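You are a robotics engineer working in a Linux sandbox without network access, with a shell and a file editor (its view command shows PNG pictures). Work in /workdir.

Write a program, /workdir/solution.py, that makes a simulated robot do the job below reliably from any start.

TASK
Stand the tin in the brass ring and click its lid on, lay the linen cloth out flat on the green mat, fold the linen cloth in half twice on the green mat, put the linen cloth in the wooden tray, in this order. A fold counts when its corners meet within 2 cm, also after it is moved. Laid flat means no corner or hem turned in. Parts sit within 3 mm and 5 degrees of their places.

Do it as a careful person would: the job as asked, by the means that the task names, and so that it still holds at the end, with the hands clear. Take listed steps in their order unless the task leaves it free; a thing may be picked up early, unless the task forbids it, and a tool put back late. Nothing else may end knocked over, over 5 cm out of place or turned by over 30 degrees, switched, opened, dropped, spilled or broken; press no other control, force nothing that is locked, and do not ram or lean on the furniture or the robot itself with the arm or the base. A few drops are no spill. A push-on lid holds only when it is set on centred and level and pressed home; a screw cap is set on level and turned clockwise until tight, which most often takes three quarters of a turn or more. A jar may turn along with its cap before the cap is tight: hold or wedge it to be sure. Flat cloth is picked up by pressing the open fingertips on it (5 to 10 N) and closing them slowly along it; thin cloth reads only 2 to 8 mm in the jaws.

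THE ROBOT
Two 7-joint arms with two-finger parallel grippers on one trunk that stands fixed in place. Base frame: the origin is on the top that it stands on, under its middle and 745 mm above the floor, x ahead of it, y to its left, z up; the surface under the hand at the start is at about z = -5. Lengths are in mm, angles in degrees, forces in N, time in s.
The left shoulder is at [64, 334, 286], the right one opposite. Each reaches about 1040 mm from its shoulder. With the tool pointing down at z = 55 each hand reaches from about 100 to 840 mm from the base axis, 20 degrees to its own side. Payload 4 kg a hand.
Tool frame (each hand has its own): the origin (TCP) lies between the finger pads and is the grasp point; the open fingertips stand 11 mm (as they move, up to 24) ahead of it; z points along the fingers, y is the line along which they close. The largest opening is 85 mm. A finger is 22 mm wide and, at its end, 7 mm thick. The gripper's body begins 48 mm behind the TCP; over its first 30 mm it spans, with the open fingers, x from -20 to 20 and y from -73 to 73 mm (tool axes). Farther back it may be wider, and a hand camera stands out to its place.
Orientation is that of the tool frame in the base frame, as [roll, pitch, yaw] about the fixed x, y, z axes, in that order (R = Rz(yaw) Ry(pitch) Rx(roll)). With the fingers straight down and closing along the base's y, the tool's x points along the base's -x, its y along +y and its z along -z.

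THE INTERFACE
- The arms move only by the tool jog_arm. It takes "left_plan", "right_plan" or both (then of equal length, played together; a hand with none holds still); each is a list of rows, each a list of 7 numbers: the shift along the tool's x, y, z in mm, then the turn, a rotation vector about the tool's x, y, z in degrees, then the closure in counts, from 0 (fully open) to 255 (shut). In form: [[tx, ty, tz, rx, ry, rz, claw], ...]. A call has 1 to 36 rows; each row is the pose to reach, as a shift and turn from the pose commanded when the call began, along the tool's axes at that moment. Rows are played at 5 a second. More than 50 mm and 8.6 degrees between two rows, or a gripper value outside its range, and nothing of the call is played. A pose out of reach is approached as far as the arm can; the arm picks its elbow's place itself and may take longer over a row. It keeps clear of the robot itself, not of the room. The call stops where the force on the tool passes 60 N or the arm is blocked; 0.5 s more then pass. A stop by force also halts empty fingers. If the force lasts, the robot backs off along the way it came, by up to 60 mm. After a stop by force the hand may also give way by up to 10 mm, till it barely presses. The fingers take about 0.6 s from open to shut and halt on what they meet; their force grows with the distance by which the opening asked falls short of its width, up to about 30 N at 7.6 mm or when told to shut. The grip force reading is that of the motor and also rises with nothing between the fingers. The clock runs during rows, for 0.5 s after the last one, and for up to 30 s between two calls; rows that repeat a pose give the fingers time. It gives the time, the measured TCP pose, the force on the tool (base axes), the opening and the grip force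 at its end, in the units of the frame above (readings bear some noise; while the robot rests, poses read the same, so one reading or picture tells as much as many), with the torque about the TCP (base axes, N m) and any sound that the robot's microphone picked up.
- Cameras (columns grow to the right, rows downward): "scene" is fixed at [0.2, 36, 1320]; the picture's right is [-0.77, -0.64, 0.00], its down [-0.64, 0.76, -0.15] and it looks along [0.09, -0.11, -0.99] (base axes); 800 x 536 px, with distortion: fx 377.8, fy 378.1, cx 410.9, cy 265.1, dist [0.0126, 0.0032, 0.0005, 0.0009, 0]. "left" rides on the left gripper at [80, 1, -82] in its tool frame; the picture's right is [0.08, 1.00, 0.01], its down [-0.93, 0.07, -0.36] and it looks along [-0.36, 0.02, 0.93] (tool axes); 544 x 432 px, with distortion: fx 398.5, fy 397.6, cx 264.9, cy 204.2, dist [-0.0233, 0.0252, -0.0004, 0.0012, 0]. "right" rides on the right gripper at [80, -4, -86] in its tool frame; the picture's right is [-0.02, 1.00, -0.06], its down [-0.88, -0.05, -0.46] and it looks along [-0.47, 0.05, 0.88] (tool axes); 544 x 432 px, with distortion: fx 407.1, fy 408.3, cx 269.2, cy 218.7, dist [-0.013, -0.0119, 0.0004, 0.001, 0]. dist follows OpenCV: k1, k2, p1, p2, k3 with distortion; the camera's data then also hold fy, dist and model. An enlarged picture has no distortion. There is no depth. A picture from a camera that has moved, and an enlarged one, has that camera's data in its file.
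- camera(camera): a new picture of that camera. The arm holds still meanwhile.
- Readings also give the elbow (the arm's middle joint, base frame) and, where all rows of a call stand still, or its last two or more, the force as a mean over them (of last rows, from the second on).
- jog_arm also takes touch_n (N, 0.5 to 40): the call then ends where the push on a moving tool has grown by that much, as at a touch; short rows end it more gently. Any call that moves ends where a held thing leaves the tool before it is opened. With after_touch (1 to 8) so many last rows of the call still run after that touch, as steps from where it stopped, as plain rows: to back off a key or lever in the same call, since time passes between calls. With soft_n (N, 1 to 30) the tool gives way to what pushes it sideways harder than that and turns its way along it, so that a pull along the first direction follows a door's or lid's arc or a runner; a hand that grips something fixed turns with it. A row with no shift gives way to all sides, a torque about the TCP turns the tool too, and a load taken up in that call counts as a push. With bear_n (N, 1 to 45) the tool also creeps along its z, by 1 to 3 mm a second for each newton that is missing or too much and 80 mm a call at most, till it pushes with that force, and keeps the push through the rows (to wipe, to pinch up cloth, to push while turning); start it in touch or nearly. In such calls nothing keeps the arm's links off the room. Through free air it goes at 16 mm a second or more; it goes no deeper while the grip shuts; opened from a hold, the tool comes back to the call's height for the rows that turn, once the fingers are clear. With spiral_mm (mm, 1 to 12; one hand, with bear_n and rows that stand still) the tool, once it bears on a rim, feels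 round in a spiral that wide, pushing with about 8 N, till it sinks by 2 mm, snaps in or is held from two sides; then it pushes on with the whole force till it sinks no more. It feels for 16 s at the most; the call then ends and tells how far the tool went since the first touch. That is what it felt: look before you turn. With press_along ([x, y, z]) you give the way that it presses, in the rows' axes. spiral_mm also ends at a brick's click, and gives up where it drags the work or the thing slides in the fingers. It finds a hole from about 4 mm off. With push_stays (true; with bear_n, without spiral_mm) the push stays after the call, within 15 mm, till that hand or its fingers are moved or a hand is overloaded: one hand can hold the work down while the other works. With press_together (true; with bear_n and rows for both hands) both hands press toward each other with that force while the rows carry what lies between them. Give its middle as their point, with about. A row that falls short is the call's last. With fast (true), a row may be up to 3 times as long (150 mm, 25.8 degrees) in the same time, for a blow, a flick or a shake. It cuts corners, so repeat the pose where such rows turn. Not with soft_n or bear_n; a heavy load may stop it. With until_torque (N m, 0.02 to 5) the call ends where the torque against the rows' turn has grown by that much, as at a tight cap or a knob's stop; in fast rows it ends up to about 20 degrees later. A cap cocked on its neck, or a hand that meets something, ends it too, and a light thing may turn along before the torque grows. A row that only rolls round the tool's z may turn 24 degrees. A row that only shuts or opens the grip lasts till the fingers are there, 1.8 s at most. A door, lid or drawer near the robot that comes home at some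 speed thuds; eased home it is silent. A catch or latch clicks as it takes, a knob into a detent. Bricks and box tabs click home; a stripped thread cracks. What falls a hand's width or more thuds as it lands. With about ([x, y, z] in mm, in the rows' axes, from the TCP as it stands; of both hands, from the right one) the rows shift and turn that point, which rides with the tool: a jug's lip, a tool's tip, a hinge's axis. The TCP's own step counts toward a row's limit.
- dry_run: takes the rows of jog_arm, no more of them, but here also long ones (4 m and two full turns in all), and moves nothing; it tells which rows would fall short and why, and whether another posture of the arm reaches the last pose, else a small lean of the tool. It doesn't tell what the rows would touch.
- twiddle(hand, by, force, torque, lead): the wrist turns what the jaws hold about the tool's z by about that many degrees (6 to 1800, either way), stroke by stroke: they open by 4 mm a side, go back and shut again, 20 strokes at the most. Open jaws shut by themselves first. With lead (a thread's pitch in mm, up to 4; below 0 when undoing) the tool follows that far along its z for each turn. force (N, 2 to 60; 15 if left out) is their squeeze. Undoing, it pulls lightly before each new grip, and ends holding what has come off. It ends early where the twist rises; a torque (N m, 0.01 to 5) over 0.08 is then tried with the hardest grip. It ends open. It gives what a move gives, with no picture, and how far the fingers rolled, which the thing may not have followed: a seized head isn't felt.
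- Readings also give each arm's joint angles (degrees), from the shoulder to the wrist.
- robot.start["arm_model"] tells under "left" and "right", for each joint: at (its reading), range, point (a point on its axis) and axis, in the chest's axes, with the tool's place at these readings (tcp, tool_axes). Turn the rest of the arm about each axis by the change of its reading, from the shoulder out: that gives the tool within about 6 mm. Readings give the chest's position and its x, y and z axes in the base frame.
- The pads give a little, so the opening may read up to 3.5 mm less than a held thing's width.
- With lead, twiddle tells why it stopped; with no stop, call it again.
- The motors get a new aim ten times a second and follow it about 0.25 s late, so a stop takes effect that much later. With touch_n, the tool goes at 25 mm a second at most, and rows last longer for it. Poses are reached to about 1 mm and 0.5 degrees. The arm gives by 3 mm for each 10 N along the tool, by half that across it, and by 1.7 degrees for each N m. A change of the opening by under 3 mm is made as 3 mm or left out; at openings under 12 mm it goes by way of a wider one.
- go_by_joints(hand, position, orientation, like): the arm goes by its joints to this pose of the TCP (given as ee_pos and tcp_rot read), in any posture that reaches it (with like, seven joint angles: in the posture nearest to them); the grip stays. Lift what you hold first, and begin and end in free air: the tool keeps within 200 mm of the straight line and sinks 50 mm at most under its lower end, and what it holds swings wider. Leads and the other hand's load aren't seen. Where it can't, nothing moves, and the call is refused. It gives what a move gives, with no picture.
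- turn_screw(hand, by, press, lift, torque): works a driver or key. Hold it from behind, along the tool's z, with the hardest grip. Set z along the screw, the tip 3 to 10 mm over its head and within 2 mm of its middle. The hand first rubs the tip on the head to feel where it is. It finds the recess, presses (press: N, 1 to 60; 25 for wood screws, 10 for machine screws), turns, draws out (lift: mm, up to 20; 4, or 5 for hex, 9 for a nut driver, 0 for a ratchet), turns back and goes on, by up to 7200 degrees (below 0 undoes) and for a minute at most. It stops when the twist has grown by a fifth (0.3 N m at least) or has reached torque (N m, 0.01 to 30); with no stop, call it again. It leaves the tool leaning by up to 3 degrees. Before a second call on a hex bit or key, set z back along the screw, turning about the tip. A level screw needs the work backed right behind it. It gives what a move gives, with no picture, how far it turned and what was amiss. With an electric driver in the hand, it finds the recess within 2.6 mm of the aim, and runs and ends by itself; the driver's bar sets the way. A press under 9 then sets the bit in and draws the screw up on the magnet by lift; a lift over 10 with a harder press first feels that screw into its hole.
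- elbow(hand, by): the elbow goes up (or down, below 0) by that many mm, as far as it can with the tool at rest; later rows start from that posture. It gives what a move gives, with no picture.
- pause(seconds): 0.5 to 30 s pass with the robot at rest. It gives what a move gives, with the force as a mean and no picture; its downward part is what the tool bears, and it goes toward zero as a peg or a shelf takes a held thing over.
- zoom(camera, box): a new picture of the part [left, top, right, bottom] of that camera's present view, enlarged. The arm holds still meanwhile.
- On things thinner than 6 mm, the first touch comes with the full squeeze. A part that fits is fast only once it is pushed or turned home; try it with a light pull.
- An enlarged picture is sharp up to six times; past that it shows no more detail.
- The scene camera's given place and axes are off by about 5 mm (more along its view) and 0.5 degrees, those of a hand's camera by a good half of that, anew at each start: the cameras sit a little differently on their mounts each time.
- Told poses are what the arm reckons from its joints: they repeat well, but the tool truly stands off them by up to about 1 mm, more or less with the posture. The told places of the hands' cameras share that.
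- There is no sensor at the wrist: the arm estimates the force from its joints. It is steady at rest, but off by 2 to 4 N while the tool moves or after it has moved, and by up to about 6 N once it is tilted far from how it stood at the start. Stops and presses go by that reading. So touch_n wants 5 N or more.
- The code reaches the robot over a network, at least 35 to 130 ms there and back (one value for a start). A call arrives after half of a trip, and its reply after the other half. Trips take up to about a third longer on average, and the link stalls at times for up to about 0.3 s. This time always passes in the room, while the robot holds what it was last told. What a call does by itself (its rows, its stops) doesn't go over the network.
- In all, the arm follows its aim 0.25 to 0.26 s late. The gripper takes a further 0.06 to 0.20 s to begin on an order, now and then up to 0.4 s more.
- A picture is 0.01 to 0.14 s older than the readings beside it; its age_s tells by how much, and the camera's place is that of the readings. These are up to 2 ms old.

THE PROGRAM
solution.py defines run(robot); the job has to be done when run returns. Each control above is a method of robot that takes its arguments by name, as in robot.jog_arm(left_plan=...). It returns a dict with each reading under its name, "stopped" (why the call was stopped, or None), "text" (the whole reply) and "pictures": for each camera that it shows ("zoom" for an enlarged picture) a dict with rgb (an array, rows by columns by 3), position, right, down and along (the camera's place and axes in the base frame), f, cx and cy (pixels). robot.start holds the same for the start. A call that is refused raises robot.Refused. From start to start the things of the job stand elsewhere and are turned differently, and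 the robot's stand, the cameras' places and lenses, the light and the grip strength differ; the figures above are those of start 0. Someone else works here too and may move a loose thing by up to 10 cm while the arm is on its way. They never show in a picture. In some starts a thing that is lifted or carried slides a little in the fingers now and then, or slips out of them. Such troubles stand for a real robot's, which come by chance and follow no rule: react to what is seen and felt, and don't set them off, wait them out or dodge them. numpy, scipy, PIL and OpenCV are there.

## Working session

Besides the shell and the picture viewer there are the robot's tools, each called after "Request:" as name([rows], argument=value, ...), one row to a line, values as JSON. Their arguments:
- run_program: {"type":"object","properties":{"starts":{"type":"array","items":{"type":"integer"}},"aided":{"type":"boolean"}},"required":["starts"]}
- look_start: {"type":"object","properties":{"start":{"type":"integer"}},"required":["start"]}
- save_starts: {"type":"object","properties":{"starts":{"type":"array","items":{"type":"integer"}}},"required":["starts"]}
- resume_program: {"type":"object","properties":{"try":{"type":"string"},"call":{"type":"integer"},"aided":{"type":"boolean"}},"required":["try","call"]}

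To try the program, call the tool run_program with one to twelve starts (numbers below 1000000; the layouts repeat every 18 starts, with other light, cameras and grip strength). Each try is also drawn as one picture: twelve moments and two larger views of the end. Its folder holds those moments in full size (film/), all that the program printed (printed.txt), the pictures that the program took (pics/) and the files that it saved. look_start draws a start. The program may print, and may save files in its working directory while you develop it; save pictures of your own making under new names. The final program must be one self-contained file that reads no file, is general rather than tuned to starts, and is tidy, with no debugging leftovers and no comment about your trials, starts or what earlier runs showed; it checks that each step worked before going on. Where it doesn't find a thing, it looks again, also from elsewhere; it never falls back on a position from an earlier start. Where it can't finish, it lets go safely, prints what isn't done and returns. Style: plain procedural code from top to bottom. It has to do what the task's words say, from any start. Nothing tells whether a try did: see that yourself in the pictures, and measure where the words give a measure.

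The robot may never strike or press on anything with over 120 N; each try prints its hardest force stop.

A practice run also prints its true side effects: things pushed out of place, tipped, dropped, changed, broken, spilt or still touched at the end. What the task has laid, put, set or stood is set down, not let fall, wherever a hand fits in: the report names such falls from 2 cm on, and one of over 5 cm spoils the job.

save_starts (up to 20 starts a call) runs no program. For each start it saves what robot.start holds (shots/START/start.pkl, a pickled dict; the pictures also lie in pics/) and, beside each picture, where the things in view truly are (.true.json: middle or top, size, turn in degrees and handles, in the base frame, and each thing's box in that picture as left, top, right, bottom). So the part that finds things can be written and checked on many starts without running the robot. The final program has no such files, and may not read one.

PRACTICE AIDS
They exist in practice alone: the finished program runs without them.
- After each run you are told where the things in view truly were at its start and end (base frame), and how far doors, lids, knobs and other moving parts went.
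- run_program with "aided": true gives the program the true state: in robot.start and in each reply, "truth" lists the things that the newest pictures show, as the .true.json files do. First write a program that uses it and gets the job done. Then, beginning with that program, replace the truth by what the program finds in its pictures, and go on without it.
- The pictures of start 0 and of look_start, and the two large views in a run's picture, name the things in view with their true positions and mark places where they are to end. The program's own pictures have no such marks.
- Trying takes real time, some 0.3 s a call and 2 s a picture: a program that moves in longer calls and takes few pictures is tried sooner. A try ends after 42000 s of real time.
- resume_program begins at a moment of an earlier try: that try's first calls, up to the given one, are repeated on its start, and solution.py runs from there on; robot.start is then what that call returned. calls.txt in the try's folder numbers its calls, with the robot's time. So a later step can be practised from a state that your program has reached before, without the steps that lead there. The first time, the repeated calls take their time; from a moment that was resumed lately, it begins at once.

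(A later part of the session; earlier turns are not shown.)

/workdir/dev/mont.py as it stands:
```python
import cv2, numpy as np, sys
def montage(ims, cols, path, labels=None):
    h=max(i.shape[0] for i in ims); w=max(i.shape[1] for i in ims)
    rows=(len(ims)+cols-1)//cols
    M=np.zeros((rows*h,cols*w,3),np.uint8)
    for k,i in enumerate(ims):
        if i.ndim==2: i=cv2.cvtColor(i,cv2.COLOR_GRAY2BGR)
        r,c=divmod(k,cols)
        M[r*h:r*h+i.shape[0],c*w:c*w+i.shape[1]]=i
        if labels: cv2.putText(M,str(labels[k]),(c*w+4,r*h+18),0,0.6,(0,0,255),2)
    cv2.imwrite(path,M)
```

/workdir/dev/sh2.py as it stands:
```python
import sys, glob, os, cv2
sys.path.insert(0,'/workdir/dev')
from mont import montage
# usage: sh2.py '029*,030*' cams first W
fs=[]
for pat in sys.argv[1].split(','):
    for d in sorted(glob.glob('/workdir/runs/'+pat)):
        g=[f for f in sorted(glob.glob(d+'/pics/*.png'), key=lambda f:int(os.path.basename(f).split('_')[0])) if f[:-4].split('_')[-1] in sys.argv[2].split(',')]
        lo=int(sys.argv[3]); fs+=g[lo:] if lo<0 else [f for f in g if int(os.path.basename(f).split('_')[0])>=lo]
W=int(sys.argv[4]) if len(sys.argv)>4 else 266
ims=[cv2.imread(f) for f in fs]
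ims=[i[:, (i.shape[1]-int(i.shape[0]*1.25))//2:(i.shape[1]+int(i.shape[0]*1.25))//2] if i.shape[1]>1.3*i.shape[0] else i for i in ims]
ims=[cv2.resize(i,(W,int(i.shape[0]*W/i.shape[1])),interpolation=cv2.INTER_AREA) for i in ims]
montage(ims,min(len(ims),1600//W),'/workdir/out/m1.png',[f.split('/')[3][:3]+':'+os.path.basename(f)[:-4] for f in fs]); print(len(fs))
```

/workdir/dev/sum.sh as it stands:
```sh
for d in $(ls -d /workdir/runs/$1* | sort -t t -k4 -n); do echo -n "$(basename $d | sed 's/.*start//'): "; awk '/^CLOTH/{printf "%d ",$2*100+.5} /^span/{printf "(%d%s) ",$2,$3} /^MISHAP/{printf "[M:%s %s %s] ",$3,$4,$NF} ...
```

```bash
cd /workdir; cut -c1-230 runs/046_start50/log.txt; python3 dev/sh2.py '046*' left,right -6 520
```

```text
CLOTH 0.26 top 14 [[15, -306, 1], [22, -304, 2], [12, -321, 1], [10, -309, 6]]
z 2.89
pinned call 7 t 652.6 [(85.3, 0.1, -5.0), (55.6, 0.6, 5.4)] top 16 0.26 [[15, -306, 1], [22, -304, 2], [12, -321, 1], [10, -309, 6]] GAP 19
half call 9 t 654.8 [(85.3, 0.1, -5.1), (30.0, 0.6, 6.1)] top 20 0.24 [[15, -305, 1], [22, -303, 2], [12, -319, 1], [11, -306, 7]] GAP 19
shut call 11 t 657.4 [(85.3, 0.0, -5.1), (10.1, 33.6, 8.2)] top 21 0.24 [[16, -317, 1], [22, -316, 2], [11, -331, 1], [8, -318, 6]] GAP 19
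   refused left [223.0, -53.0, 80.0, 129.0, 31.0, -39.0, 0.0] it found no way there; nothing moved
   ! 663.9 {'left hand out of reach, approached as far as the arm can': 'row 1 (row 1: joint 4 at its end (1 is at the shoulder); short by 7.0 mm and 0.0 degrees)'}
hung call 16 t 663.9 [(85.3, 0.1, -1.5), (6.3, 19.1, -0.6)] top 214 0.08 [[-8, -217, 33], [3, -226, 29], [-1, -234, 28], [11, -233, 66]] GAP 42
laid call 20 t 680.9 [(85.3, 0.2, -2.4), (4.0, 9.6, 4.1)] top 57 0.23 [[-298, -222, 7], [-287, -227, 11], [-284, -227, 12], [-279, -198, 11]] GAP 31
  snap 1 cloth call 25 t 691.9
end call 26 t 691.9 [(85.3, 0.0, -2.3), (84.8, 0.1, 0.4)] top 35 0.25 [[-297, -222, 7], [-287, -228, 10], [-284, -227, 12], [-278, -197, 11]] GAP 32
END l t 691.9 rt 1064 call 26 [450.0, 399.7, 230.2, 128.6, -0.0, -0.0, 0.0] F [1.3, 0.2, -2.3] w 85.3 0.0 J [-9, 16, 2, 102, -1, 62, 62]
END r t 691.9 rt 1064 call 26 [549.0, -468.1, 225.0, 218.8, 9.1, 11.3, 0.0] F [-1.4, -1.2, 0.4] w 84.8 0.1 J [-24, 28, 0, 87, -16, 62, 70]
6
```

View /workdir/out/m1.png

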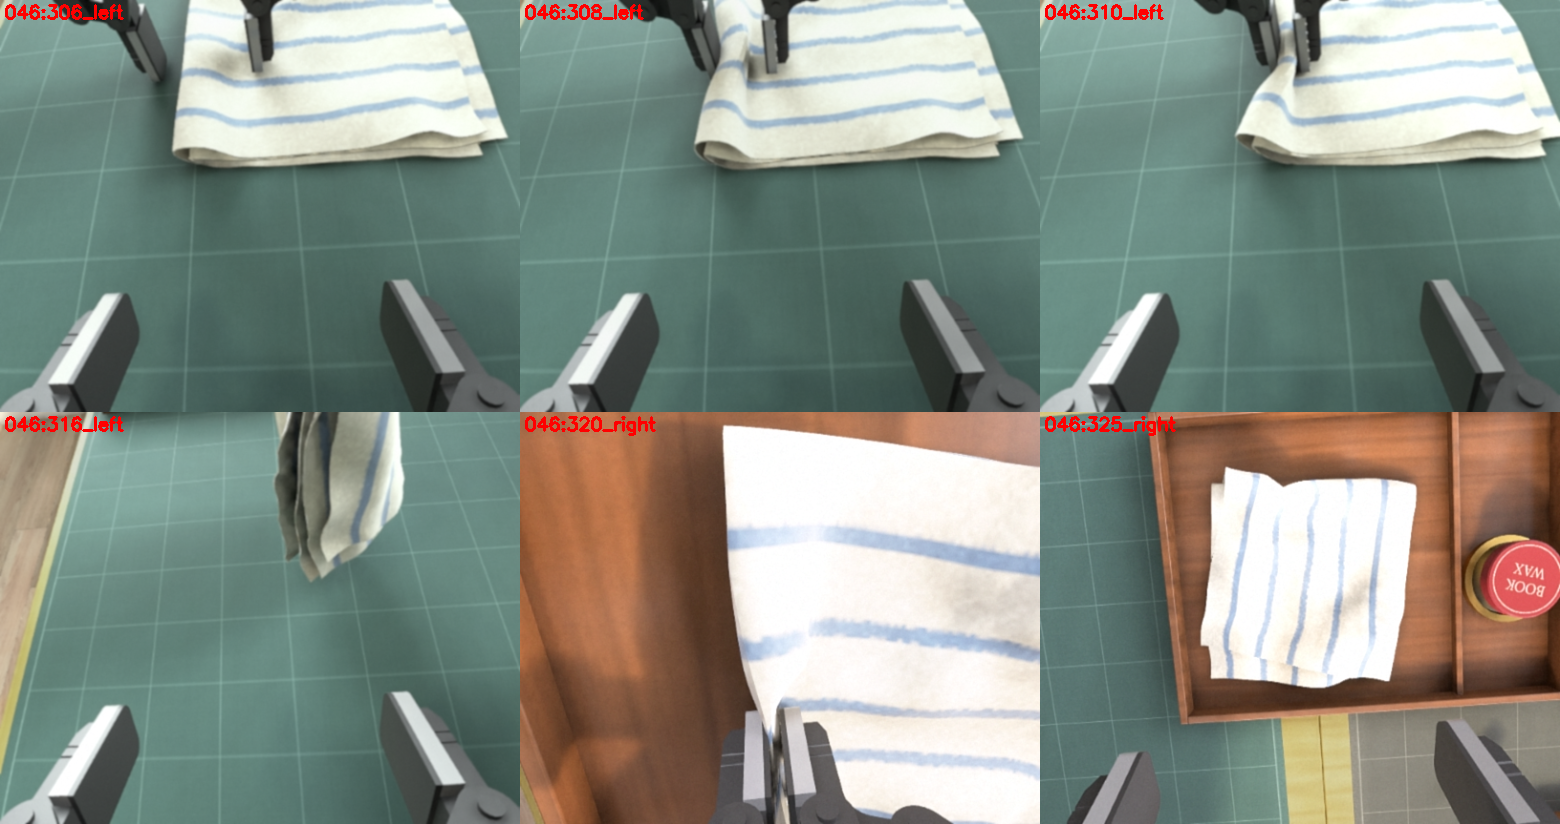

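```bash
cd /workdir; for k in 039 040 041 042 043 044; do echo $k $(grep -o "rt [0-9]*" runs/${k}_start39/log.txt | head -1); done; grep -A1 -B3 "^overhang" runs/045_start*/log.txt | grep -v "NOTE\|under\|^--" | cut -c10-200; grep -n -B8 "^down l" runs/045_start50/log.txt | tail -9 | cut -c1-200; sh dev/sum.sh 045 | cut -c1-420
```

```text
039 rt 99
040 rt 7
041 rt 16
042 rt
043 rt 7
044 rt 93
start47/log.txt-CLOTH 0.5 top 17 [[6, -310, 0], [8, -302, 17], [8, 27, -4], [9, 23, -7]]
start47/log.txt-   seen [309.0, 166.0, 307.0, 169.0] wavy 2.4 blunt 6.8 hidden 172 [[13, -3], [13, -313], [-153, -311], [-155, -3]]
start47/log.txt:overhang [16.2, 18.1]
start49/log.txt-CLOTH 0.48 top 27 [[11, 31, 2], [-1, 21, 1], [-5, -307, 3], [11, -295, 9]]
start49/log.txt-   seen [304.0, 165.0, 308.0, 166.0] wavy 6.4 blunt 5.9 hidden 168 [[12, -3], [12, -307], [-154, -312], [-155, -3]]
start49/log.txt:overhang [15.2, 10.9]
start50/log.txt-CLOTH 0.51 top 13 [[9, -309, 2], [12, -311, 8], [12, 20, -2], [12, 23, -4]]
start50/log.txt-   seen [307.0, 166.0, 304.0, 168.0] wavy 3.7 blunt 1.5 hidden 173 [[15, -4], [15, -311], [-152, -308], [-153, -4]]
start50/log.txt:overhang [16.6, 20.2]
start51/log.txt-CLOTH 0.5 top 16 [[6, -308, 6], [6, -310, 2], [5, 23, 0], [6, 23, 1]]
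start51/log.txt-   seen [311.0, 168.0, 308.0, 170.0] wavy 3.3 blunt 4.3 hidden 172 [[10, -3], [11, -314], [-158, -311], [-160, -3]]
start51/log.txt:overhang [12.5, 15.7]
start52/log.txt-CLOTH 0.49 top 18 [[11, -306, 0], [10, -311, 5], [11, 24, -2], [5, 23, -13]]
start52/log.txt-   seen [312.0, 166.0, 300.0, 168.0] wavy 4.2 blunt 2.7 hidden 175 [[16, -4], [13, -316], [-153, -305], [-152, -4]]
start52/log.txt:overhang [9.8, 21.3]
start57/log.txt-CLOTH 0.49 top 18 [[73, 12, 0], [77, 22, 0], [76, -309, 0], [50, -291, 9]]
start57/log.txt-   seen [309.0, 165.0, 305.0, 172.0] wavy 3.0 blunt 3.5 hidden 171 [[81, -4], [78, -312], [-87, -308], [-91, -4]]
start57/log.txt:overhang [11.9, 15.7]
start60/log.txt-CLOTH 0.51 top 8 [[14, -309, 2], [12, -307, 0], [6, 24, -10], [11, 24, -10]]
start60/log.txt-   seen [307.0, 170.0, 308.0, 170.0] wavy 2.9 blunt 2.6 hidden 173 [[16, -4], [16, -311], [-154, -311], [-154, -4]]
start60/log.txt:overhang [17.1, 17.0]
start63/log.txt-CLOTH 0.5 top 15 [[3, 26, -8], [11, 29, -1], [12, -307, 5], [11, -305, 2]]
start63/log.txt-   seen [307.0, 167.0, 307.0, 170.0] wavy 1.8 blunt 2.3 hidden 171 [[12, -3], [11, -311], [-156, -310], [-158, -3]]
start63/log.txt:overhang [15.0, 15.2]
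146-pull back [149, -337] [-151, -330] -13.67
147-pressing l t 505.4 rt 818 call 210 [118.0, -156.4, 19.5, 128.6, 0.1, -0.2, 255.0] F [1.4, 1.1, 2.0] w 0.0 28.5 J [83, 46, -1, 98, 1, 37, -33]
148-pressing r t 505.4 rt 818 call 210 [313.0, -386.1, 19.6, 128.4, -2.9, 0.8, 255.0] F [-1.8, 0.1, 7.3] w 0.0 30.4 J [-12, 33, 1, 138, -3, 12, -36]
149-slid l t 507.1 rt 823 call 211 [105.9, -162.6, 19.6, 128.6, 0.1, -0.2, 255.0] F [0.6, -0.5, 1.2] w 0.0 28.3 J [84, 46, -1, 96, 1, 37, -34]
150-slid r t 507.1 rt 823 call 211 [303.8, -395.4, 19.8, 128.4, -2.7, 0.8, 255.0] F [0.5, 0.1, 7.6] w 0.0 29.7 J [-15, 32, 0, 140, -2, 10, -34]
151-  snap 35 cloth call 217 t 521.1
152-CLOTH 0.99 top 7 [[-158, -22, 1], [-167, -358, 6], [160, -361, 1], [172, -26, 4]]
153-   seen [339.0, 334.0, 341.0, 341.0] wavy 8.0 blunt 4.5 hidden 0 [[177, -21], [165, -360], [-169, -356], [-164, -15]]
154:down l t 540.6 rt 859 call 224 [226.2, -58.1, 18.3, 129.8, 0.1, -0.2, 129.0] F [-1.6, -0.1, -1.3] w 41.6 0.1 J [67, 41, 0, 112, 0, 28, -17]
47: tin lid { edge 9 } 31 F 37 (191g) 48 (193g) 56 (229g) 64 (230g) 65 (226g) 68 (248g) 67 (227g) 66 (277g) 70 (240g) 81 [M:fingers got cloth] 80 (298I) 72 (203g) 72 SH 31 (290g) 43 (160g) 75 (299O) 78 PB 98 (314O) 79 PB 97 (302I) 90 (313O) 76 PB 99 FOLD1 50 { excess [-4.0, -1.0] wavy 2 blunt 7 gap 19 } 49 47 24 FOLD2 28 { excess [22.0, -6.0, 10.0, 10.0] wavy 15 blunt 10 gap 72 } [M:folded cloth's meet] <<<run_path>.
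49: tin lid { edge -1 } 26 F 26 (193g) 27 (220g) 48 (243g) 73 (313O) 69 PB 87 (308O) 71 PB 87 (311O) 73 PB 87 (311O) 73 PB 88 (310O) 72 PB 88 (277g) 91 (315O) 80 PB 95 (305I) 96 FOLD1 48 { excess [-3.0, -1.0] wavy 6 blunt 6 gap 21 } 47 46 23 FOLD2 25 { excess [21.0, 1.0, -5.0, 6.0] wavy 8 blunt 11 gap 38 } [M:folded cloth's meet] <<<run_path>.GiveUp: the cloth could not be folded and put away neatly>> t=1141 rt=2010
50: tin lid SLIP lid { edge 9 } 27 F 36 (324g) 45 (279g) 76 (312O) 81 PB 99 PB 99 FOLD1 51 { excess [-3.0, -1.0] wavy 4 blunt 1 gap 7 } 50 47 24 FOLD2 26 { excess [10.0, -3.0, -1.0, 2.0] wavy 6 blunt 8 gap 19 } 25 25 TRAY 27 { excess [7.0, 2.0, 0.0, -5.0] wavy 7 blunt 8 gap 34 } t=683 rt=1159
51: tin lid { edge 10 } 28 F 36 (315g) 42 (278g) 70 (314O) 77 PB 94 (317I) 97 FOLD1 50 { excess [-1.0, 1.0] wavy 3 blunt 4 gap 5 } 50 47 22 FOLD2 27 { excess [19.0, -2.0, 14.0, 10.0] wavy 4 blunt 5 gap 37 } [M:folded cloth's meet] <<<run_path>.GiveUp: the cloth could not be folded and put away neatly>> t=596 rt=1081
52: tin spiral lid { edge 11 } 25 F 33 (259g) 51 (281I) 72 (321O) 75 PB 96 PB 97 FOLD1 49 { excess [-3.0, -1.0] wavy 4 blunt 3 gap 13 } 48 47 25 FOLD2 27 { excess [11.0, 10.0, 3.0, 8.0] wavy 12 blunt 10 gap 39 } [M:folded cloth's meet] <<<run_path>.GiveUp: the cloth could not be folded and put away neatly>> t=606 rt=1043
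53: tin lid { edge 10 } 29 F 42 (234g) 63 (207g) 59 (218g) 57 (209g) 59 (219g) 62 (215g) 60 (221g) 61 (214g) 60 (218g) 64 (260g) 70 (226g) 64 (272g) 66 SH 41 (194g) 63 (272g) 68 (266g) 74 (269g) 72 (302O) 73 PB 92 (309O) 74 PB 93 (310O) 79 PB <<<run_path>.GiveUp: the cloth would not lie flat>> t=1288 rt=2602
57: tin lid { edge 10 } 27 F 42 (277g) 81 (275I) 94 (311I) 96 FOLD1 49 { excess [-3.0, 4.0] wavy 3 blunt 4 gap 33 } 48 47 23 FOLD2 28 { excess [21.0, -3.0, 20.0, 12.0] wavy 10 blunt 9 gap 66 } [M:folded cloth's meet] <<<run_path>.GiveUp: the cloth could not be folded and put away neatly>> t=517 rt=897
58: tin lid <<<run_path>.GiveUp: the table's edge was not felt>> t=202 rt=170
60: tin spiral lid { edge 11 } 30 F [M:fingers got cloth] 31 F 30 (324g) 44 (230g) 64 (269g) 85 (310O) 81 PB 100 PB 100 FOLD1 51 { excess [-1.0, -0.0] wavy 3 blunt 3 gap 4 } 51 50 24 FOLD2 26 { excess [-4.0, 5.0, 5.0, 2.0] wavy 16 blunt 12 gap 185 } [M:folded cloth's meet] <<<run_path>.GiveUp: the cloth could not be folded and put away neatly>> t=652 rt=1169
63: tin spiral lid { edge 11 } 26 F 20 (207g) 48 (297O) 75 PB 95 (309I) 100 FOLD1 50 { excess [-2.0, 1.0] wavy 2 blunt 2 gap 11 } 49 45 22 FOLD2 27 { excess [33.0, -10.0, -13.0, 12.0] wavy 9 blunt 10 gap 69 } [M:folded cloth's meet] <<<run_path>.GiveUp: the cloth could not be folded and put away neatly>> t=583 rt=1099
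64: tin lid { edge 10 } 23 F 29 (297g) 66 (307O) 73 PB 91 (311I) 88 PB 89 (310O) 79 PB 94 (322I) 95 PB 95 (305I) 97 (306I) 99 (305I) 97 SH 47 (246g) 68 (308O) 75 PB 92 (311O) 77 PB 93 (309I) 96 PB 96 (308I) 93 (300O) 83 PB <<<run_path>.GiveUp: the cloth would not lie flat>> t=1421 rt=2460
66: tin lid { edge 11 } 28 F 38 (252g) 57 (300g) 76 (311I) 79 (315I) 94 (310I) 94 (308I) 94 (309I) 94 (294g) 91 (301I) 93 (297I) 93 (306I) 95 (321I) 95 SH 35 PI 33 (295g) 57 (290g) 86 (301I) 90 (287O) 77 PB 92 (304I) 93 (308I) 93 (307I) 94 (306I) <<<run_path>.GiveUp: the cloth would not lie flat>> t=1586 rt=2944
```

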